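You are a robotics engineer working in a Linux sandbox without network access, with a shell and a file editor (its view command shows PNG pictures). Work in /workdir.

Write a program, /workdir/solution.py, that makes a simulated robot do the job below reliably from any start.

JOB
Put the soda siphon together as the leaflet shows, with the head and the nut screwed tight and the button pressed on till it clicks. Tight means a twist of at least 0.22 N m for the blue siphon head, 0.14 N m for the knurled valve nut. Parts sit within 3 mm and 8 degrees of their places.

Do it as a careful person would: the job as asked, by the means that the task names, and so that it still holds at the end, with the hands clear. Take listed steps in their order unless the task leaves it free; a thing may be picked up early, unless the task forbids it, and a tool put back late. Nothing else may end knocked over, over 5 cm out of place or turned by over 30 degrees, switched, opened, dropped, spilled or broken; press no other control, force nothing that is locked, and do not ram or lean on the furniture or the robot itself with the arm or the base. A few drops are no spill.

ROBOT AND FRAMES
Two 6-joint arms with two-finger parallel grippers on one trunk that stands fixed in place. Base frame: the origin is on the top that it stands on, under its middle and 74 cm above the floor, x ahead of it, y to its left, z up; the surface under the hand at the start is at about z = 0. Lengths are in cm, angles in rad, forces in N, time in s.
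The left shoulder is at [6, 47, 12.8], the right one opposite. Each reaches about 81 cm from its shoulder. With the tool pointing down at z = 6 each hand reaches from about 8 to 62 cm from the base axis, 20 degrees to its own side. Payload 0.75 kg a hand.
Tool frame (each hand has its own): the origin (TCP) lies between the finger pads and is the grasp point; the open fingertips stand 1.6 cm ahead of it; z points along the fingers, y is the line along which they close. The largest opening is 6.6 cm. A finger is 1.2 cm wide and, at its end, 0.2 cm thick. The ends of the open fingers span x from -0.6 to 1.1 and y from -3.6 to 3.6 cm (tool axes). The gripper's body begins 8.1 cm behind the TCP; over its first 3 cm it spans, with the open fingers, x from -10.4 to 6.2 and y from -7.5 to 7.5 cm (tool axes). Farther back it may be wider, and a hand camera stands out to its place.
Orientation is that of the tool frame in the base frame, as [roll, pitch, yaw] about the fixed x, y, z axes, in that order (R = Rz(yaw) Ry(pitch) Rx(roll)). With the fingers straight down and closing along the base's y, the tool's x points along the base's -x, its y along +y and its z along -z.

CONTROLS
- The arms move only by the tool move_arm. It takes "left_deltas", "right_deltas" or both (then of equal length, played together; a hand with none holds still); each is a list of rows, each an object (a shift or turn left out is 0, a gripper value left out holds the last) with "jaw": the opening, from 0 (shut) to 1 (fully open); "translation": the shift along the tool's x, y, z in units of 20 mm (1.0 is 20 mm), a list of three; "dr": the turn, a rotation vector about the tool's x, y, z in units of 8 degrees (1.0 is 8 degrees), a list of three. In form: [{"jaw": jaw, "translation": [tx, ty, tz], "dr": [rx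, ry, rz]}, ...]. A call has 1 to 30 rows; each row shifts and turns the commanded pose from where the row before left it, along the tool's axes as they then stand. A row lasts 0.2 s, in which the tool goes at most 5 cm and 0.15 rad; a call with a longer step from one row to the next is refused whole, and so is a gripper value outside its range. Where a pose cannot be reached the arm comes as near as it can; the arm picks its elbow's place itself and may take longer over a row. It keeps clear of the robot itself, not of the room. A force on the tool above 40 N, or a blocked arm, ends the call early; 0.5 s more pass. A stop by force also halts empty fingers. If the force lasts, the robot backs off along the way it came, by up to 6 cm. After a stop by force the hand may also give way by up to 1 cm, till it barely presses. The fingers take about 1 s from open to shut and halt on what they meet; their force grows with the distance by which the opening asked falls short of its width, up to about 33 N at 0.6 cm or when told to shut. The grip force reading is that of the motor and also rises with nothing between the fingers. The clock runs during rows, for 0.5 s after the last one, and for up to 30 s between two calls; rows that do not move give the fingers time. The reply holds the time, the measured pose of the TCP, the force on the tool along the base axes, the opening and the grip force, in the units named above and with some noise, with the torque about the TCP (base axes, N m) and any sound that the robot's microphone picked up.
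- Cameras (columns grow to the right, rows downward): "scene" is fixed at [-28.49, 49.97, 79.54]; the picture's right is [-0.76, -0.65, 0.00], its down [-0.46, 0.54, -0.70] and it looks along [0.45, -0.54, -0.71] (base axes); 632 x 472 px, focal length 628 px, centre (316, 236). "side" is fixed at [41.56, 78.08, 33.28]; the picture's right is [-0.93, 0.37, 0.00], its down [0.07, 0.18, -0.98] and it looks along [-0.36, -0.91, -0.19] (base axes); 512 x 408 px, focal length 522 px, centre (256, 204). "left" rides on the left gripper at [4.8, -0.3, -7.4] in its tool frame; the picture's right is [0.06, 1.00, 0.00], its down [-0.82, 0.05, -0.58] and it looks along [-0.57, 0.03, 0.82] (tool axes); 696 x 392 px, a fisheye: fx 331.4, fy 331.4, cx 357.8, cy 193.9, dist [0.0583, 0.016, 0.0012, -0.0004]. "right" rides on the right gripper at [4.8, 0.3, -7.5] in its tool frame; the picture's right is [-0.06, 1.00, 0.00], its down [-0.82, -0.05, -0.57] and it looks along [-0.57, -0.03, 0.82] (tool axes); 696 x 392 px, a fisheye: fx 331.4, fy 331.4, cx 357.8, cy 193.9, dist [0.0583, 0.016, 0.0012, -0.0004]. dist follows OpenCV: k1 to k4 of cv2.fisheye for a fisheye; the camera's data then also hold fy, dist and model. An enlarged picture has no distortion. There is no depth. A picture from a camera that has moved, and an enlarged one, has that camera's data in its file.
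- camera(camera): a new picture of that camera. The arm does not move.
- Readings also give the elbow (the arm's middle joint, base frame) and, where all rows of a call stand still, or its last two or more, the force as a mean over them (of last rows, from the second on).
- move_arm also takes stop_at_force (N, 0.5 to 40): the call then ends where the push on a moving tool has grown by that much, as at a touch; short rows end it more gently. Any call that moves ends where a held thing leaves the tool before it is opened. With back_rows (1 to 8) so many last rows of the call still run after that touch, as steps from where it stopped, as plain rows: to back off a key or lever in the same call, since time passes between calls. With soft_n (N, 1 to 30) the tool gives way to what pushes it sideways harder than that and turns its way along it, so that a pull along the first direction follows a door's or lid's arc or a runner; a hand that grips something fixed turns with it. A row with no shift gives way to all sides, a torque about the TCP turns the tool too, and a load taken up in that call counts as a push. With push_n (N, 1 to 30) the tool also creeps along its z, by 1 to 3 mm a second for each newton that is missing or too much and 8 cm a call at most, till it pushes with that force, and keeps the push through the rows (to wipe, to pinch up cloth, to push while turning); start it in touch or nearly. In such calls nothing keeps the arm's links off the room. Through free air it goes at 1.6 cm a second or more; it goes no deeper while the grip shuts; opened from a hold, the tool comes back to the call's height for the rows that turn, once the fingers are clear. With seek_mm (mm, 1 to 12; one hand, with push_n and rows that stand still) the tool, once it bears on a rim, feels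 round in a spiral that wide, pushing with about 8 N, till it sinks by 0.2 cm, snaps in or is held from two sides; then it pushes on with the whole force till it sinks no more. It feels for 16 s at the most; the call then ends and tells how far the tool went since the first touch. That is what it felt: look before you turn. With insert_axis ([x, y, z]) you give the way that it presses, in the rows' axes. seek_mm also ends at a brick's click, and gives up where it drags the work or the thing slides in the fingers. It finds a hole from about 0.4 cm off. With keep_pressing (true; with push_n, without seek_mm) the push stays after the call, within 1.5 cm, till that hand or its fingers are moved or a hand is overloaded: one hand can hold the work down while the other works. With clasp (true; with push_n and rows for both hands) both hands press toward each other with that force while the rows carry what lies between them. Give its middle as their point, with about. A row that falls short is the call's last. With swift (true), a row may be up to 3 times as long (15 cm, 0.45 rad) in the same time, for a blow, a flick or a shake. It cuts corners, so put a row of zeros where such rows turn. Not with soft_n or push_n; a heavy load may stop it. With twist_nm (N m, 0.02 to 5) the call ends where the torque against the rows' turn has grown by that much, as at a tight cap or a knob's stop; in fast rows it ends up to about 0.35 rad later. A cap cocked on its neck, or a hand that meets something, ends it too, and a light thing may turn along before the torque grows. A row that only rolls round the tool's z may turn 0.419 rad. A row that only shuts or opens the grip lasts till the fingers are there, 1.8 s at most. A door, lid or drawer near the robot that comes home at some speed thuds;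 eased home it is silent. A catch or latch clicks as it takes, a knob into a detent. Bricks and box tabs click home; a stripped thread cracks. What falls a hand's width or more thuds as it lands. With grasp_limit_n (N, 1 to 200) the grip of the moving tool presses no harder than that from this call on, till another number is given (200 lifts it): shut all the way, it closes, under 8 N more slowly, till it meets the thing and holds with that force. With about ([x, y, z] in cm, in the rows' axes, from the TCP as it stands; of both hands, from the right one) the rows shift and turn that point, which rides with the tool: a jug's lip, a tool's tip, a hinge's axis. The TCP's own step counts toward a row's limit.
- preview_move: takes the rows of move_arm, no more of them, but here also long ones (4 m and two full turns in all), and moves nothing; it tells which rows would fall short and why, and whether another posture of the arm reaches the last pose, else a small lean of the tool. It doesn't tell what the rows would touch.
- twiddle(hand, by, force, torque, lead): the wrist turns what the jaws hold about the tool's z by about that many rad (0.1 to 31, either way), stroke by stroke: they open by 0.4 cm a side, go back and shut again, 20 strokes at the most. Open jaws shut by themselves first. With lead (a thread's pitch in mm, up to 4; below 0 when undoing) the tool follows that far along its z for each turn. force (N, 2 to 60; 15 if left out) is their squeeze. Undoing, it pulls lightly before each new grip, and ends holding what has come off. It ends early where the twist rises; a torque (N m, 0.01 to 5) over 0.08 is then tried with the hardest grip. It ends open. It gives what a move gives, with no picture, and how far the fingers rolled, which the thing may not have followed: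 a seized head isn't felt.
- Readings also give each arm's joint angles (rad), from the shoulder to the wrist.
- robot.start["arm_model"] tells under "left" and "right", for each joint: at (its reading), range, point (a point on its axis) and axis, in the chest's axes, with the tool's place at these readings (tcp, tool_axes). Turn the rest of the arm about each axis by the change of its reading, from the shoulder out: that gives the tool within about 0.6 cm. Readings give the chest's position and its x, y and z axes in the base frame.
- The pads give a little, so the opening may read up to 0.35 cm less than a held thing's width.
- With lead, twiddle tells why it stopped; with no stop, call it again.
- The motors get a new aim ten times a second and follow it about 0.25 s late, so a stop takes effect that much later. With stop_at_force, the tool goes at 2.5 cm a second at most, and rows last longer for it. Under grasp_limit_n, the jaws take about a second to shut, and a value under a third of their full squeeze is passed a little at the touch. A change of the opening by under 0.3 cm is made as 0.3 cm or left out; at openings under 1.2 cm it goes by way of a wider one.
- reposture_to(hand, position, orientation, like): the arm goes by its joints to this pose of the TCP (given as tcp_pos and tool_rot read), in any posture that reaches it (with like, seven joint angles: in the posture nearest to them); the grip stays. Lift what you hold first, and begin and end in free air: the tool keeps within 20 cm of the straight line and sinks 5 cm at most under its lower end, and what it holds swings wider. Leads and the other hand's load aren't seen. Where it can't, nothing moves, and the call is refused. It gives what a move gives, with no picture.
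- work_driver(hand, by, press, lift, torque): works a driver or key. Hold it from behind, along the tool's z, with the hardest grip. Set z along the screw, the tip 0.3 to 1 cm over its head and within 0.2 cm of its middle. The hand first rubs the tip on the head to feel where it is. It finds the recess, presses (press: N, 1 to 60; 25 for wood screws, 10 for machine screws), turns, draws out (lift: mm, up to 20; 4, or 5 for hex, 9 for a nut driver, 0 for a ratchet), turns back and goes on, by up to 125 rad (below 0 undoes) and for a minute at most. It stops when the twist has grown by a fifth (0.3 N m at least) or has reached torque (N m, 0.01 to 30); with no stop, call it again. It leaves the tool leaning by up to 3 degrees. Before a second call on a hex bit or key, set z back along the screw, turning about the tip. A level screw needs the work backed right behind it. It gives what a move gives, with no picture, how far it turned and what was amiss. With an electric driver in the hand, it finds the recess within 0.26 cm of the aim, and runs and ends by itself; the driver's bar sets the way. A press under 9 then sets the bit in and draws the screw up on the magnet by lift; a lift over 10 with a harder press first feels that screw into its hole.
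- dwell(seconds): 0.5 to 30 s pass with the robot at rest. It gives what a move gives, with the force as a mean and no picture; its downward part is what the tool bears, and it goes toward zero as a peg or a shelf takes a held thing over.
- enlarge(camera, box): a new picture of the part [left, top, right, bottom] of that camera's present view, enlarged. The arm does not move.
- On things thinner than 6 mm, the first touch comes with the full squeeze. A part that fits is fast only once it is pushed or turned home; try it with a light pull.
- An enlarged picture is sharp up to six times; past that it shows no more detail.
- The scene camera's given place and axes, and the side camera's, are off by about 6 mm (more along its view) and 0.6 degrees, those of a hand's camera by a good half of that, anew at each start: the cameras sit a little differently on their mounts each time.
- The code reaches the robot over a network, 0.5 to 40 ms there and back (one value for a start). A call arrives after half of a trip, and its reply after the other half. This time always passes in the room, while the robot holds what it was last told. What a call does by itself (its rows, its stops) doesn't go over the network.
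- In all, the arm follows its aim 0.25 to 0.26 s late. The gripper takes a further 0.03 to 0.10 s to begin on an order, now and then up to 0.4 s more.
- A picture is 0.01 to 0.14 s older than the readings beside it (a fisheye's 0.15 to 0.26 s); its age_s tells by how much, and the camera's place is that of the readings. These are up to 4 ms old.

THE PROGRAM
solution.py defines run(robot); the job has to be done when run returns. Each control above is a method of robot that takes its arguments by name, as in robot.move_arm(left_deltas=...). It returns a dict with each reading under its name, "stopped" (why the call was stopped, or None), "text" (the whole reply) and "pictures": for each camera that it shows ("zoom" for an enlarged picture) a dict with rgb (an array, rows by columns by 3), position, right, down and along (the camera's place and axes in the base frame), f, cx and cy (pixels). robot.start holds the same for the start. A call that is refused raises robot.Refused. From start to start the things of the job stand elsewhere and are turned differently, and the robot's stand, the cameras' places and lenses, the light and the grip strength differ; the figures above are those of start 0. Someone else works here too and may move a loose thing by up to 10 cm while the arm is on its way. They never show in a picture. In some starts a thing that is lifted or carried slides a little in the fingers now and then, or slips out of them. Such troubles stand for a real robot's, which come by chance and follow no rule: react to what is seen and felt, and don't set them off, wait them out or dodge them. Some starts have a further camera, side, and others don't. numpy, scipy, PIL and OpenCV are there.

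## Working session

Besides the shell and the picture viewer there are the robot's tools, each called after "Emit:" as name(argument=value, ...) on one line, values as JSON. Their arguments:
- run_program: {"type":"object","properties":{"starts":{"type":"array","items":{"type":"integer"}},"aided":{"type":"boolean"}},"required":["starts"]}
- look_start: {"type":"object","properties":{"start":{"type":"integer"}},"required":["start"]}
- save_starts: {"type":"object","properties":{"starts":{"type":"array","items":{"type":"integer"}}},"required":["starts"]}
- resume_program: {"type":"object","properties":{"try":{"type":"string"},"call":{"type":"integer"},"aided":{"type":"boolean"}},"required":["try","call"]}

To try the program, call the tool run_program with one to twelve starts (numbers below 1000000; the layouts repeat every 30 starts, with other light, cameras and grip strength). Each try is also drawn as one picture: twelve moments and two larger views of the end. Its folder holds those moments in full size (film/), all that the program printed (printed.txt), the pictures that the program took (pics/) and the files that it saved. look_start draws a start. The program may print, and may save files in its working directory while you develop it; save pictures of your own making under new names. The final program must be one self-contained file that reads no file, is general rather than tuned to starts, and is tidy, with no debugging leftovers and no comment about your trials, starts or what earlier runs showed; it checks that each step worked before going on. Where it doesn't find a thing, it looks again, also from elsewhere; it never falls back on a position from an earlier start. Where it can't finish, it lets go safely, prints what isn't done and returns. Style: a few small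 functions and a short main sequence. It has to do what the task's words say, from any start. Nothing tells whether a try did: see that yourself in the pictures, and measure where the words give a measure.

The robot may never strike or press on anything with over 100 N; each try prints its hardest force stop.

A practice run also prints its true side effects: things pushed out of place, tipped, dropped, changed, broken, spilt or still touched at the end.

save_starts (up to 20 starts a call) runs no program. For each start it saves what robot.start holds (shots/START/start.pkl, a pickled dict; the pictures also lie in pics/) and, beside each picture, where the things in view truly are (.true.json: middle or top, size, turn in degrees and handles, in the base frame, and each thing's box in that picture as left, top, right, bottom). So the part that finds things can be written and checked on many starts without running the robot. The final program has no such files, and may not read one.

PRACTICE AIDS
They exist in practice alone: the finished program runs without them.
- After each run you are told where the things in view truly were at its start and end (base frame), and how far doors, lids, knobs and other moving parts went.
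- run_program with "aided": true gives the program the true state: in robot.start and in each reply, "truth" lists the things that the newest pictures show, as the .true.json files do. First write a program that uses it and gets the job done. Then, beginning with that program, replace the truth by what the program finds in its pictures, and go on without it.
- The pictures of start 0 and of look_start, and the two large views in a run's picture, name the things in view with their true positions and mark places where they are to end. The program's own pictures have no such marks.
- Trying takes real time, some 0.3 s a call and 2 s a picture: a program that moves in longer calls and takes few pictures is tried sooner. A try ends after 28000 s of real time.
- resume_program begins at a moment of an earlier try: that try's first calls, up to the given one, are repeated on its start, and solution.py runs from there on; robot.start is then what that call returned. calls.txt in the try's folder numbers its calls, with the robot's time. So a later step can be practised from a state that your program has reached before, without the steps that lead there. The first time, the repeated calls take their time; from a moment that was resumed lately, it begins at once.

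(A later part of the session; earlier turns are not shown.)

```bash
cd /workdir && cat src/03_view.py; sed -n 1,122p src/01_kinematics.py; grep -n "twist\|stack\|TROUBLE\|grip" runs/026_start71/out.txt | sed -n 10,130p | cut -c1-170 | sed 's/{.*//'
```

```text
# ---------------------------------------------------------------- pictures

class View:
    """A picture and the true pose of its camera."""

    def __init__(self, picture, arm=None):
        self.picture, self.arm, self.rgb = picture, arm, np.asarray(picture["rgb"])
        self.fisheye = picture.get("model") == "fisheye"
        self.focal = np.array([picture["f"], picture.get("fy", picture["f"])])
        self.middle = np.array([picture["cx"], picture["cy"]])
        u, _, vt = np.linalg.svd(np.array([picture["right"], picture["down"], picture["along"]]).T)
        self.c, self.R = np.array(picture["position"], float), u @ vt
        if arm is not None:
            self.read = arm.read
            p, R = forward(arm.side, arm.read)
            self.on_tool = R.T @ (self.c - p), R.T @ self.R
            self.place(arm.offsets, arm.mount)

    def place(self, offsets, mount):
        self.q = self.read + offsets
        self.tool = p, R = forward(self.arm.side, self.q)
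        self.c, self.R = p + R @ (self.on_tool[0] + mount[:3]), R @ turn(mount[3:]) @ self.on_tool[1]

    def stretch(self, angle):
        k, a2 = self.picture["dist"], angle * angle
        return 1 + a2 * (k[0] + a2 * (k[1] + a2 * (k[2] + a2 * k[3])))

    def project(self, points):
        X = (np.asarray(points) - self.c) @ self.R
        if self.fisheye:
            radius = np.hypot(X[..., 0], X[..., 1]) + 1e-9
            angle = np.minimum(np.arctan2(radius, X[..., 2]), 1.6)
            scale = angle * self.stretch(angle) / radius
        else:
            scale = 1 / np.maximum(X[..., 2], 1e-3)
        return self.middle + self.focal * X[..., :2] * scale[..., None]

    def rays(self, pixels):
        xy = (np.asarray(pixels, float) - self.middle) / self.focal
        radius = np.linalg.norm(xy, axis=-1, keepdims=True) + 1e-9
        angle = np.arctan(radius)
        if self.fisheye:
            for _ in range(8):
                angle = radius / self.stretch(angle)
        return np.concatenate([xy / radius * np.sin(angle), np.cos(angle)], axis=-1) @ self.R.T

    def ground(self, pixels, z=0.0):
        """Where the rays through these pixels meet the level z."""
        rays = self.rays(pixels)
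        return self.c + rays * (z - self.c[2]) / rays[..., 2:]

    def sample(self, image, points):
        """The image's values at a grid of points in space; 0 outside the picture."""
        uv = self.project(points).astype(np.float32)
        return cv2.remap(image, uv[..., 0], uv[..., 1], cv2.INTER_LINEAR)


class Plan:
    """A grid over the table, as seen from above."""

    def __init__(self, cell, low=(-14.0, -48.0), high=(52.0, 48.0)):
        self.cell, self.low = cell, np.array(low)
        self.x, self.y = np.meshgrid(np.arange(low[0], high[0], cell), np.arange(low[1], high[1], cell))

    def level(self, z):
        return np.stack([self.x, self.y, np.full_like(self.x, z)], axis=-1)

    def points(self, cells, z=0.0):
        xy = self.low + np.asarray(cells, float) * self.cell
        return np.concatenate([xy, np.full_like(xy[..., :1], z)], axis=-1)


"""Assembles a soda siphon: dip tube, seal, head, valve pin, nut and button, in the leaflet's order.

Lengths are in cm, angles in rad, forces in N. Poses are (position, rotation matrix) in the base frame.
"""
import copy
import itertools

import cv2
import numpy as np
from scipy import ndimage
from scipy.spatial.transform import Rotation

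UP = np.array([0.0, 0.0, 1.0])


class Trouble(Exception):
    """A step did not work out."""


# ---------------------------------------------------------------- kinematics

SHOULDER = {"left": np.array([6.0, 47.0, 12.8]), "right": np.array([6.0, -47.0, 12.8])}
HANDED = {"left": -1, "right": 1}
JOINT_LOW = np.array([-2.96, -1.75, 0.3, -2.96, -1.75, -2.96])
JOINT_HIGH = np.array([2.96, 1.17, 2.9, 2.96, 2.16, 2.96])


def turn(vector):
    return cv2.Rodrigues(np.asarray(vector, float))[0]


def turn_vector(R):
    return Rotation.from_matrix(R).as_rotvec()


def about_y(angle):
    c, s = np.cos(angle), np.sin(angle)
    return np.array([[c, 0, s], [0, 1, 0], [-s, 0, c]])


def about_z(angle):
    c, s = np.cos(angle), np.sin(angle)
    return np.array([[c, -s, 0], [s, c, 0], [0, 0, 1]])


def unit(v):
    return v / np.linalg.norm(v, axis=-1, keepdims=True)


def wrap(angle):
    return (angle + np.pi) % (2 * np.pi) - np.pi


def bearing(v):
    return np.arctan2(v[1], v[0])


def at_height(p, z):
    return np.array([p[0], p[1], z])


def apart(a, b):
    """The distance as seen from above."""
    return np.hypot(a[0] - b[0], a[1] - b[1])


def circle(axis, count):
    """Directions evenly spread round an axis."""
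    across = unit(np.cross(axis, [0.3, 0.5, 0.1]))
    return np.array([turn(axis * angle) @ across for angle in np.arange(count) * 2 * np.pi / count])


def pointing(heading, lean=0.0):
    """Fingers down, the camera looking toward `heading`; `lean` tips the fingers that way too."""
    return about_z(heading) @ about_y(np.pi - lean)


def chain(side, q):
    """The tool's pose, and a point on and the direction of each joint's axis."""
    s, shoulder = HANDED[side], SHOULDER[side]
    waist = about_z(s * q[0])
    elbow = shoulder + waist @ about_y(q[1]) @ [6.0, 0.0, 30.0]
    forearm = waist @ about_y(q[1] + q[2])
    wrist = elbow + 30.0 * forearm[:, 2]
    rolled = forearm @ about_z(s * q[3])
    R = rolled @ about_y(q[4]) @ about_z(s * q[5])
    points = np.array([shoulder, shoulder, elbow, wrist, wrist, wrist])
    axes = np.array([s * UP, waist[:, 1], waist[:, 1], s * forearm[:, 2], rolled[:, 1], s * R[:, 2]])
    return wrist + 20.0 * R[:, 2], R, points, axes


def forward(side, q):
    return chain(side, q)[:2]


def jacobian(side, q, point=None):
    """The shift of a point on the tool (the TCP if left out) and the tool's turn, for each joint."""
    p, _, points, axes = chain(side, q)
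    return np.hstack([np.cross(axes, (p if point is None else point) - points), axes]).T


def inverse(side, p, R, near=None):
    """The joint angles for a pose, with the wrist as in `near`; None where the arm is too short."""
    s, upper, crook = HANDED[side], np.hypot(6.0, 30.0), np.arctan2(6.0, 30.0)
    w = p - 20.0 * R[:, 2] - SHOULDER[side]
    cosine = (w @ w - upper ** 2 - 900.0) / (60.0 * upper)
    if abs(cosine) > 1:
        return None
    bend = np.arccos(cosine)
    lift = np.arctan2(np.hypot(w[0], w[1]), w[2]) - np.arctan2(30 * np.sin(bend), upper + 30 * cosine) - crook
    M = (about_z(bearing(w)) @ about_y(lift + bend + crook)).T @ R
    q = np.array([s * bearing(w), lift, bend + crook, s * np.arctan2(M[1, 2], M[0, 2]),
                  np.arccos(np.clip(M[2, 2], -1, 1)), s * np.arctan2(M[2, 1], -M[2, 0])])
    if abs(wrap(q[3] - (0.0 if near is None else near[3]))) > np.pi / 2:
        q[3:] = wrap(q[3] + np.pi), -q[4], wrap(q[5] + np.pi)
    return q


def within_limits(q, margin=0.0):
    return q is not None and bool(np.all(q > JOINT_LOW + margin) and np.all(q < JOINT_HIGH - margin))


65:stack 172 [ 6.5  16.78 -0.01] [-0.03  0.05 -0.01] 0.49 terr [-0.   -0.12 -0.06] tilt 0 [('seal', np.float64(18.95), 18.5, 11)] 179.0
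84:[204] at grip p [  1.81 -25.07   3.3 ] e [ 0.07 -0.03 -0.03] er [-0.14  0.04 -0.22] lag [ -2 -32   3  -3   6   3] F [-1.3, 11.1, -7.9] M [0.38, 0.0, -0.12] o 6.59 0.0
85:[205] gripped p [  1.94 -25.14   3.35] e [ 0.2  -0.1   0.02] er [-0.3  -0.1  -0.36] lag [  2 -31   2   0   3   2] F [-0.6, 10.2, -0.4] M [0.16, -0.09, 0.06] o 4.7 29.9
96:[232] at grip p [14.72 -1.64  1.99] e [ 0.13  0.07 -0.31] er [0.01 0.09 0.22] lag [  1 -47  -1  -4   4   5] F [2.6, -18.4, -4.9] M [-0.01, 0.1, 0.02] o 6.59 0.1
97:[233] gripped p [14.79 -1.6   2.01] e [ 0.2   0.11 -0.3 ] er [ 0.02 -0.12  0.1 ] lag [  1 -46  -3   0   5   6] F [2.1, -12.1, 0.3] M [0.1, 0.03, 0.01] o 4.7 29.8
101:stack 239 [ 6.4  16.9   0.02] [-0.1   0.12  0.02] 0.59 terr [-0.1  -0.   -0.03] tilt 0 [('seal', 18.0, 17.9, 0)] 179.0
114:[254] twist 1.25 [ 6.57 16.89 16.71] j5 1.50 tilt 1.9 push 8 F [0.9, -15.7, 17.4] M 0.04 lag 0.04 o 4.66
115:[255] twist 1.25 [ 6.59 16.77 16.67] j5 0.22 tilt 2.2 push 8 F [-0.7, -15.7, 17.2] M 0.02 lag 0.12 o 4.66
116:[256] twist 1.25 [ 6.38 17.14 16.6 ] j5 -1.09 tilt 2.3 push 8 F [-3.9, 7.3, 2.3] M 0.01 lag 0.03 o 4.66
117:[257] twist 1.25 [ 6.15 17.25 16.53] j5 -2.33 tilt 2.4 push 8 F [-3.9, 12.3, 4.4] M 0.12 lag 0.09 o 4.66
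118:[258] twist 0.51 [ 6.12 17.28 16.48] j5 -2.82 tilt 2.4 push 8 F [-3.3, 9.6, 7.8] M 0.06 lag 0.09 o 4.66
120:stack 265 [ 6.02 17.47 -0.01] [-0.1   0.19 -0.01] 0.59 terr [-0.08 -0.03 -0.06] tilt 0 [('head', np.float64(16.64), 16.6, 0)] 170.0
121:[269] at grip p [ 6.01 17.42 18.92] e [-0.01 -0.05 -0.07] er [ 0.22  0.13 -0.19] lag [  4 -27 -12   0   3   2] F [0.9, 0.7, -7.7] M [-0.37, -0.14, 0.02] o 6.57 0.2
122:[270] gripped p [ 5.9  17.43 19.  ] e [-0.11 -0.04  0.01] er [ 0.27  0.24 -0.3 ] lag [  2 -27  -9  -2  -1   2] F [-0.3, -6.0, 1.0] M [0.38, -0.09, -0.04] o 4.81 29.9
123:[272] twist 1.25 [ 5.91 17.46 16.53] j5 1.51 tilt 0.3 push 8 F [-0.1, -9.9, 12.4] M 0.08 lag 0.08 o 4.81
124:[273] twist 1.25 [ 5.84 17.4  16.44] j5 0.26 tilt 0.3 push 8 F [0.4, -11.0, 13.3] M 0.00 lag 0.07 o 4.81
125:[274] twist 1.25 [ 5.78 17.46 16.38] j5 -0.99 tilt 0.6 push 8 F [-2.2, -10.7, 14.9] M 0.05 lag 0.08 o 4.81
126:[275] twist 1.25 [ 5.78 17.58 16.32] j5 -2.25 tilt 0.6 push 8 F [-2.1, -5.6, 15.3] M 0.06 lag 0.06 o 4.81
127:[276] twist 0.59 [ 5.8  17.63 16.29] j5 -2.84 tilt 0.7 push 8 F [-3.7, -7.5, 16.3] M 0.05 lag 0.05 o 4.81
128:stack 283 [ 5.77 17.61 -0.01] [-0.03 -0.02 -0.01] 0.65 terr [ 0.07  0.01 -0.06] tilt 0 [('head', np.float64(16.37), 16.4, 0)] 164.0
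129:[286] at grip p [ 5.68 17.6  18.75] e [-0.08 -0.02  0.03] er [ 0.23 -0.12 -0.11] lag [ -1 -30 -10   0  -1   0] F [0.0, -0.9, -7.1] M [-0.04, -0.02, 0.01] o 6.59 0.1
130:[287] gripped p [ 5.63 17.58 18.83] e [-0.14 -0.04  0.11] er [ 0.04 -0.01 -0.22] lag [ -2 -28  -9  -2  -1   2] F [-0.1, 0.1, -5.2] M [-0.19, -0.11, 0.05] o 4.75 29.4
131:[289] twist 1.25 [ 5.66 17.57 16.23] j5 -0.09 tilt 0.2 push 8 F [-0.9, -13.4, 16.2] M 0.06 lag 0.13 o 4.72
132:[290] twist 1.25 [ 5.6  17.64 16.16] j5 -1.34 tilt 0.3 push 8 F [0.2, -6.0, 12.4] M 0.05 lag 0.15 o 4.7
133:[291] twist 1.25 [ 5.47 17.76 16.08] j5 -2.59 tilt 0.3 push 8 F [-2.6, -8.5, 13.8] M 0.06 lag 0.11 o 4.7
134:[292] twist 0.25 [ 5.46 17.75 16.07] j5 -2.84 tilt 0.5 push 8 F [-2.7, -5.7, 13.1] M 0.05 lag 0.11 o 4.7
135:stack 299 [ 5.33 17.98 -0.  ] [-0.13  0.23 -0.  ] 0.6 terr [-0.07  0.08 -0.05] tilt 0 [('head', np.float64(16.18), 16.2, 0)] 157.0
136:[301] at grip p [ 5.33 18.03 18.48] e [ 0.    0.04 -0.05] er [0.2  0.01 0.34] lag [ -3 -24   1  -3   3  -2] F [-1.0, -10.5, 1.2] M [-0.39, 0.09, 0.07] o 6.59 0.0
137:[302] gripped p [ 5.46 18.09 18.45] e [ 0.13  0.1  -0.08] er [ 0.38 -0.14  0.4 ] lag [  0 -24   0   0   0  -1] F [0.7, -7.1, 1.3] M [-0.28, 0.0, 0.04] o 4.72 29.7
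138:[304] twist 1.25 [ 5.28 17.98 16.02] j5 1.51 tilt 0.2 push 8 F [-2.5, -3.7, 8.4] M 0.03 lag 0.01 o 4.68
139:[305] twist 0.40 [ 5.29 17.94 15.98] j5 1.12 tilt 0.5 push 14.0 F [-2.1, -12.4, 26.0] M 0.04 lag 0.11 o 4.68
140:[306] twist 0.40 [ 5.25 17.97 15.94] j5 0.72 tilt 0.7 push 14.0 F [-0.8, -12.6, 23.8] M 0.05 lag 0.13 o 4.68
141:[307] twist 0.40 [ 5.18 17.98 15.94] j5 0.32 tilt 1.0 push 14.0 F [-1.2, -14.6, 25.6] M 0.01 lag 0.13 o 4.68
142:[308] twist 0.40 [ 5.17 18.   15.91] j5 -0.08 tilt 1.0 push 14.0 F [-1.2, -10.4, 22.1] M 0.05 lag 0.14 o 4.68
143:[309] twist 0.40 [ 5.17 18.   15.88] j5 -0.48 tilt 0.9 push 14.0 F [-2.0, -6.2, 18.5] M 0.07 lag 0.12 o 4.68
144:[310] twist 0.40 [ 5.19 18.01 15.86] j5 -0.88 tilt 0.9 push 14.0 F [-2.5, -6.2, 19.3] M 0.02 lag 0.14 o 4.68
145:[311] twist 0.40 [ 5.16 18.02 15.83] j5 -1.28 tilt 0.8 push 14.0 F [-3.1, -5.7, 20.8] M 0.00 lag 0.09 o 4.68
146:[312] twist 0.40 [ 5.26 18.2  15.65] j5 -1.67 tilt 0.5 push 14.0 F [-2.0, -2.8, 17.9] M 0.32 lag 0.24 o 4.68
147:[313] twist 0.20 [ 5.34 18.27 15.48] j5 -1.87 tilt 0.4 push 15.5 F [-0.8, -5.5, 25.3] M 0.29 lag 0.25 o 4.68
148:stack 320 [ 5.33 18.39 -0.  ] [-0.01  0.12 -0.  ] 0.68 terr [ 0.03 -0.01 -0.05] tilt 0 [('head', 16.0, 16.0, 0)] 133.0
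149:[323] at grip p [ 5.36 18.31 18.3 ] e [ 0.03 -0.08 -0.05] er [ 0.16 -0.26  0.05] lag [  1 -27 -11   1  -5  -6] F [1.3, -1.7, -5.7] M [0.39, 0.03, 0.01] o 6.57 0.1
150:[324] gripped p [ 5.25 18.29 18.36] e [-0.08 -0.11  0.01] er [-0.06 -0.09 -0.35] lag [ -1 -25 -11  -2  -3  -1] F [-0.4, -2.8, -2.1] M [0.08, -0.11, 0.03] o 4.75 30.4
151:[326] twist 0.40 [ 5.22 18.63 15.64] j5 1.57 tilt 0.4 push 14.0 F [-2.5, -6.9, 15.5] M 0.27 lag 0.27 o 4.68
152:[327] twist 0.20 [ 5.29 18.63 15.5 ] j5 1.37 tilt 0.4 push 15.5 F [-1.7, -4.2, 21.2] M 0.29 lag 0.28 o 4.68
153:stack 333 [ 5.17 18.78  0.01] [-0.12  0.15  0.01] 0.68 terr [ 0.07 -0.02 -0.04] tilt 0 [('head', 16.0, 16.0, 0)] 108.0
154:[334] at grip p [ 5.17 18.73 18.42] e [ 0.   -0.04  0.07] er [-0.1  -0.21 -0.23] lag [ 1  1  4  1 -6  4] F [1.4, -2.1, 7.2] M [0.38, -0.08, -0.07] o 6.57 0.0
155:[335] gripped p [ 5.16 18.72 18.39] e [-0.01 -0.05  0.04] er [-0.1  -0.21 -0.23] lag [ 1  1  3  1 -5  4] F [-0.1, -2.3, 10.3] M [0.62, -0.1, 0.0] o 4.68 29.8
156:[337] twist 0.40 [ 5.19 19.13 15.77] j5 0.96 tilt 0.5 push 14.0 F [-2.1, -4.6, 18.2] M 0.19 lag 0.12 o 4.68
157:[338] twist 0.20 [ 5.21 19.12 15.66] j5 0.77 tilt 0.4 push 15.5 F [1.5, -5.2, 18.9] M 0.19 lag 0.15 o 4.68
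158:[339] twist 0.20 [ 5.19 19.19 15.48] j5 0.57 tilt 0.4 push 17.0 F [0.7, -2.2, 21.0] M 0.24 lag 0.20 o 4.68
159:stack 345 [ 5.2  19.22 -0.  ] [ 0.01  0.02 -0.  ] 0.65 terr [-0.   -0.08 -0.05] tilt 0 [('head', 16.0, 16.0, 0)] 63.0
160:[349] at grip p [ 5.2  19.14 18.37] e [ 0.   -0.07  0.02] er [-0.22 -0.17  0.01] lag [  1 -23 -15   6   7  -6] F [0.4, -2.1, -8.9] M [-0.38, -0.09, -0.01] o 6.57 0.1
161:[350] gripped p [ 5.12 19.18 18.44] e [-0.08 -0.03  0.09] er [-0.03 -0.03 -0.27] lag [  0 -23 -12   3   1  -1] F [-1.4, -3.8, 0.3] M [0.31, -0.06, 0.0] o 4.68 29.7
162:[352] twist 0.40 [ 5.22 19.54 15.73] j5 0.16 tilt 0.5 push 14.0 F [0.2, -4.9, 17.6] M 0.18 lag 0.13 o 4.68
163:[353] twist 0.20 [ 5.23 19.46 15.55] j5 -0.03 tilt 0.3 push 15.5 F [0.2, -6.7, 23.7] M 0.23 lag 0.23 o 4.68
164:stack 359 [ 5.17 19.53 -0.03] [-0.06  0.07 -0.03] 0.63 terr [-0.03 -0.07 -0.08] tilt 0 [('head', 16.0, 16.0, 0)] 28.0
165:[363] at grip p [ 5.2  19.4  18.39] e [ 0.03 -0.14  0.04] er [-0.12 -0.01  0.02] lag [  4 -28   4  -2  -3  -2] F [0.2, -14.3, 6.1] M [0.4, 0.07, 0.03] o 6.57 0.0
166:[364] gripped p [ 5.17 19.5  18.31] e [ 0.   -0.03 -0.04] er [-0.17 -0.11 -0.28] lag [  2 -25  -2   0   1   0] F [-1.1, -2.3, -0.2] M [-0.37, -0.07, 0.05] o 4.75 29.8
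167:[366] twist 0.40 [ 5.18 19.68 15.76] j5 2.37 tilt 0.1 push 14.0 F [-0.3, -9.8, 20.4] M 0.21 lag 0.19 o 4.68
168:[367] twist 0.20 [ 5.17 19.77 15.64] j5 2.17 tilt 0.1 push 15.5 F [-1.6, -2.5, 15.5] M 0.26 lag 0.19 o 4.68
169:[368] twist 0.20 [ 5.18 19.88 15.48] j5 1.97 tilt 0.4 push 17.0 F [-1.1, -5.1, 21.4] M 0.29 lag 0.22 o 4.68
170:stack 374 [ 5.   19.98  0.  ] [-0.18  0.11  0.  ] 0.64 terr [-0.   -0.02 -0.05] tilt 0 [('head', 16.0, 16.0, 0)] -8.0
171:[378] at grip p [ 4.88 19.99 18.44] e [-0.11  0.01  0.09] er [-0.15  0.02  0.03] lag [ -1 -23 -15   3   4  -7] F [0.2, -2.5, -9.1] M [-0.34, -0.12, 0.06] o 6.57 0.1
172:[379] gripped p [ 4.81 20.07 18.54] e [-0.19  0.09  0.19] er [ 0.    0.2  -0.14] lag [ -2 -21 -13   0  -2  -5] F [-1.3, 0.6, -5.6] M [-0.35, -0.11, 0.03] o 4.79 30.4
173:[381] twist 0.40 [ 4.81 20.49 15.66] j5 1.98 tilt 0.7 push 14.0 F [-2.7, -3.8, 14.9] M 0.30 lag 0.24 o 4.75
174:[382] twist 0.20 [ 4.92 20.58 15.38] j5 1.79 tilt 0.9 push 15.5 F [-0.1, -8.5, 22.3] M 0.29 lag 0.27 o 4.77
175:TROUBLE 385 the head does not get tight 
177:stack 388 [ 5.04 20.72  0.01] [0.12 0.14 0.01] 0.66 terr [ 0.04  0.02 -0.04] tilt 0 [('head', 16.0, 16.0, 0)] -41.0
178:[391] at grip p [ 5.01 20.66 18.27] e [-0.03 -0.05 -0.08] er [ 0.13  0.01 -0.01] lag [ 8 -2  4 -3 -6  8] F [0.8, 1.5, 5.4] M [0.41, 0.01, -0.01] o 6.55 0.1
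179:[392] gripped p [ 5.   20.65 18.23] e [-0.04 -0.06 -0.12] er [ 0.16 -0.15 -0.01] lag [ 5 -3  4  0 -5  5] F [1.3, 2.7, 4.8] M [0.3, 0.07, 0.0] o 4.72 30.2
180:[394] twist 0.40 [ 5.13 20.94 15.71] j5 1.47 tilt 0.8 push 14.0 F [-2.2, -5.0, 17.5] M 0.22 lag 0.16 o 4.68
181:[395] twist 0.20 [ 5.11 20.98 15.52] j5 1.27 tilt 0.7 push 15.5 F [0.9, -7.8, 23.3] M 0.26 lag 0.21 o 4.68
182:stack 401 [ 5.04 21.1   0.01] [-0.07  0.12  0.01] 0.65 terr [ 0.04 -0.   -0.04] tilt 0 [('head', 16.0, 16.0, 0)] -77.0
183:[403] at grip p [ 5.11 21.12 18.31] e [ 0.08  0.02 -0.04] er [-0.11  0.27 -0.09] lag [ 4  8 -1 -2 -2  6] F [-2.0, -0.7, 5.9] M [0.23, -0.11, 0.02] o 6.57 0.1
184:[404] gripped p [ 5.09 21.08 18.29] e [ 0.06 -0.02 -0.06] er [-0.14  0.22 -0.09] lag [ 2  7 -1 -1 -1  5] F [0.0, 2.8, 3.9] M [-0.01, 0.11, -0.02] o 4.68 29.9
185:[406] twist 0.40 [ 5.1  21.49 15.77] j5 0.86 tilt 0.7 push 14.0 F [-2.0, -2.1, 14.2] M 0.15 lag 0.14 o 4.68
186:[407] twist 0.40 [ 5.18 21.52 15.58] j5 0.45 tilt 0.7 push 14.0 F [0.8, 0.3, 15.7] M 0.09 lag 0.08 o 4.68
187:[408] twist 0.40 [ 5.21 21.5  15.4 ] j5 0.06 tilt 0.7 push 14.0 F [2.8, 2.4, 14.3] M 0.11 lag 0.13 o 4.68
188:stack 414 [ 5.08 21.64 -0.01] [-0.13  0.15 -0.01] 0.63 terr [-0.02  0.04 -0.06] tilt 0 [('head', 16.0, 16.0, 0)] -146.0
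189:[417] at grip p [ 5.17 21.64 18.34] e [ 0.09 -0.01 -0.01] er [0.36 0.05 0.37] lag [  2 -24 -10  -4   1   1] F [-1.5, 0.7, -8.9] M [-0.22, -0.01, -0.01] o 6.57 0.0
190:[418] gripped p [ 5.21 21.59 18.43] e [ 0.13 -0.06  0.08] er [ 0.31 -0.05  0.37] lag [  2 -25  -7  -2  -2   1] F [-0.1, -0.7, -4.7] M [-0.14, 0.07, 0.0] o 4.68 30.1
191:[420] twist 0.40 [ 5.16 21.73 15.8 ] j5 2.38 tilt 0.5 push 14.0 F [-1.1, -11.3, 23.3] M 0.28 lag 0.22 o 4.66
192:[421] twist 0.20 [ 5.18 21.82 15.7 ] j5 2.18 tilt 0.7 push 15.5 F [-0.7, -5.0, 22.3] M 0.30 lag 0.23 o 4.66
193:[422] twist 0.20 [ 5.15 21.86 15.56] j5 2.00 tilt 0.7 push 17.0 F [-1.1, -6.2, 25.4] M 0.55 lag 0.40 o 4.68
194:stack 428 [ 5.06 21.85  0.03] [-0.09 -0.    0.03] 0.62 terr [ 0.06 -0.15 -0.02] tilt 0 [('head', 16.0, 16.0, 0)] 174.0
206:[450] at grip p [21.2  25.63  8.62] e [-0.06 -0.01 -0.05] er [ 0.02  0.22 -0.21] lag [ -3 -26 -14   1   3   0] F [-1.1, -0.5, -9.3] M [-0.12, -0.18, -0.06] o 6.59 0.0
207:[451] gripped p [21.24 25.57  8.72] e [-0.02 -0.07  0.05] er [-0.12  0.1  -0.04] lag [ -4 -25 -12   1   2  -3] F [1.9, -4.1, -1.3] M [-0.06, -0.07, 0.03] o 0.44 30.0
211:stack 456 [ 5.07 21.85 -0.02] [ 0.02  0.   -0.02] 0.61 terr [ 0.07 -0.15 -0.07] tilt 0 [('head', 16.0, 16.0, 0)] 174.0
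229:[487] at grip p [18.56  7.85  1.97] e [ 0.01 -0.04 -0.09] er [-0.01  0.11 -0.01] lag [ -2 -39   1   0  -3   5] F [4.7, -15.5, -2.9] M [0.32, 0.2, 0.05] o 6.59 0.0
230:[488] gripped p [18.64  7.89  1.93] e [ 0.09  0.01 -0.13] er [-0.25  0.12  0.27] lag [  1 -37  -4  -2   3   4] F [3.3, -11.3, -0.5] M [0.02, -0.07, -0.01] o 3.09 29.6
234:stack 494 [ 4.95 22.    0.07] [-0.09  0.14  0.07] 0.61 terr [-0.05  0.    0.02] tilt 0 [('pin', np.float64(20.18), 20.2, 0)] 174.0
249:[509] twist 1.25 [ 5.19 22.2  21.82] j5 1.45 tilt 1.2 push 8 F [0.3, -2.0, 9.3] M 0.02 lag 0.14 o 3.07
250:[510] twist 1.25 [ 5.19 22.18 21.72] j5 0.21 tilt 1.2 push 8 F [1.1, 5.6, 1.3] M 0.05 lag 0.16 o 3.0
251:[511] twist 1.25 [ 4.94 22.03 21.66] j5 -1.03 tilt 1.3 push 8 F [-1.3, -3.6, 15.3] M 0.08 lag 0.06 o 3.0
252:[512] twist 1.25 [ 4.69 22.02 21.6 ] j5 -2.27 tilt 0.8 push 8 F [-4.1, -4.7, 20.3] M 0.10 lag 0.12 o 3.0
253:[513] twist 0.57 [ 4.64 22.2  21.57] j5 -2.84 tilt 0.7 push 8 F [-3.7, -3.8, 18.6] M 0.06 lag 0.12 o 3.0
255:stack 520 [ 4.61 22.58  0.02] [-0.03  0.37  0.02] 0.68 terr [-0.09  0.08 -0.03] tilt 0 [('nut', np.float64(21.74), 21.7, 0)] 163.0
256:[521] at grip p [ 4.65 22.5  23.81] e [ 0.04 -0.08 -0.03] er [ 0.19 -0.07 -0.09] lag [  5 -26   4  -2  -6   6] F [-1.6, -11.5, 7.4] M [0.4, -0.02, 0.0] o 6.59 0.1
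257:[522] gripped p [ 4.72 22.56 23.8 ] e [ 0.12 -0.02 -0.04] er [-0.18 -0.25 -0.09] lag [  5 -20  -1   1  -1   6] F [0.7, -8.9, 3.3] M [0.04, 0.01, -0.03] o 3.07 29.5
258:[524] twist 1.25 [ 4.75 22.46 21.66] j5 1.50 tilt 0.5 push 8 F [0.7, -7.9, 15.7] M 0.05 lag 0.11 o 3.07
259:[525] twist 1.25 [ 4.72 22.51 21.65] j5 0.25 tilt 0.5 push 8 F [-1.1, -5.1, 12.2] M 0.05 lag 0.14 o 3.07
260:[526] twist 1.25 [ 4.71 22.56 21.59] j5 -1.00 tilt 0.2 push 8 F [-0.3, 1.3, 4.2] M 0.08 lag 0.09 o 3.07
261:[527] twist 1.25 [ 4.57 22.71 21.54] j5 -2.24 tilt 0.4 push 8 F [-4.0, -4.1, 15.7] M -0.01 lag 0.08 o 3.07
262:[528] twist 0.60 [ 4.59 22.74 21.52] j5 -2.84 tilt 0.5 push 8 F [-0.8, -4.7, 15.4] M 0.02 lag 0.09 o 3.07
263:stack 535 [ 4.52 22.95  0.03] [-0.07  0.21  0.03] 0.67 terr [-0.08  0.05 -0.02] tilt 0 [('nut', np.float64(21.6), 21.6, 0)] 158.0
264:[536] at grip p [ 4.45 22.91 23.7 ] e [-0.07 -0.04  0.  ] er [-0.34 -0.15 -0.03] lag [ -2 -19   0   0   1  -1] F [1.2, -11.2, 7.6] M [0.33, 0.07, -0.06] o 6.55 0.1
265:[537] gripped p [ 4.5  22.93 23.68] e [-0.02 -0.02 -0.02] er [-0.24 -0.21 -0.03] lag [  0 -19  -1   1   0   0] F [-0.5, -9.3, 2.9] M [0.01, 0.03, 0.06] o 3.09 29.7
266:[539] twist 1.25 [ 4.61 22.92 21.54] j5 1.52 tilt 0.5 push 8 F [0.7, -12.3, 17.4] M 0.04 lag 0.17 o 3.09
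267:[540] twist 1.25 [ 4.57 22.93 21.51] j5 0.26 tilt 0.3 push 8 F [0.9, -5.8, 12.8] M 0.02 lag 0.09 o 3.09
268:[541] twist 1.25 [ 4.53 22.99 21.49] j5 -0.99 tilt 0.2 push 8 F [0.2, -6.9, 14.9] M 0.03 lag 0.10 o 3.09
269:[542] twist 1.25 [ 4.38 23.21 21.44] j5 -2.23 tilt 0.4 push 8 F [-0.7, 0.4, 13.5] M 0.07 lag 0.15 o 3.09
270:[543] twist 0.61 [ 4.41 23.24 21.42] j5 -2.84 tilt 0.4 push 8 F [0.2, -4.1, 16.6] M 0.04 lag 0.11 o 3.09
271:stack 550 [ 4.31 23.44  0.02] [-0.1   0.19  0.02] 0.66 terr [-0.09  0.04 -0.03] tilt 0 [('nut', np.float64(21.47), 21.5, 0)] 150.0
272:[551] at grip p [ 4.33 23.35 23.61] e [ 0.02 -0.09  0.05] er [-0.08 -0.18 -0.32] lag [  2 -23   5   0  -4   8] F [0.5, -11.5, 6.7] M [0.38, 0.08, -0.05] o 6.59 0.1
273:[552] gripped p [ 4.36 23.37 23.61] e [ 0.05 -0.07  0.04] er [-0.11 -0.22  0.08] lag [  3 -22   3   1  -4   1] F [0.8, -9.5, 6.4] M [0.34, 0.02, -0.02] o 3.02 30.0
274:[554] twist 0.40 [ 4.48 23.33 21.4 ] j5 2.37 tilt 0.6 push 10.0 F [2.3, -10.8, 18.2] M 0.05 lag 0.12 o 3.02
275:[555] twist 0.40 [ 4.48 23.33 21.39] j5 1.97 tilt 0.4 push 10.0 F [1.2, -7.9, 14.3] M 0.07 lag 0.12 o 3.02
276:[556] twist 0.40 [ 4.46 23.3  21.38] j5 1.57 tilt 0.5 push 10.0 F [2.8, -6.3, 14.4] M 0.06 lag 0.17 o 3.0
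277:[557] twist 0.40 [ 4.47 23.27 21.36] j5 1.16 tilt 0.3 push 10.0 F [0.5, -13.3, 22.0] M 0.03 lag 0.10 o 3.0
278:[558] twist 0.40 [ 4.46 23.26 21.35] j5 0.76 tilt 0.4 push 10.0 F [-1.5, -10.9, 18.0] M 0.05 lag 0.06 o 3.0
279:[559] twist 0.40 [ 4.32 23.32 21.27] j5 0.37 tilt 0.3 push 10.0 F [-1.0, -8.8, 16.4] M 0.10 lag 0.20 o 3.0
```

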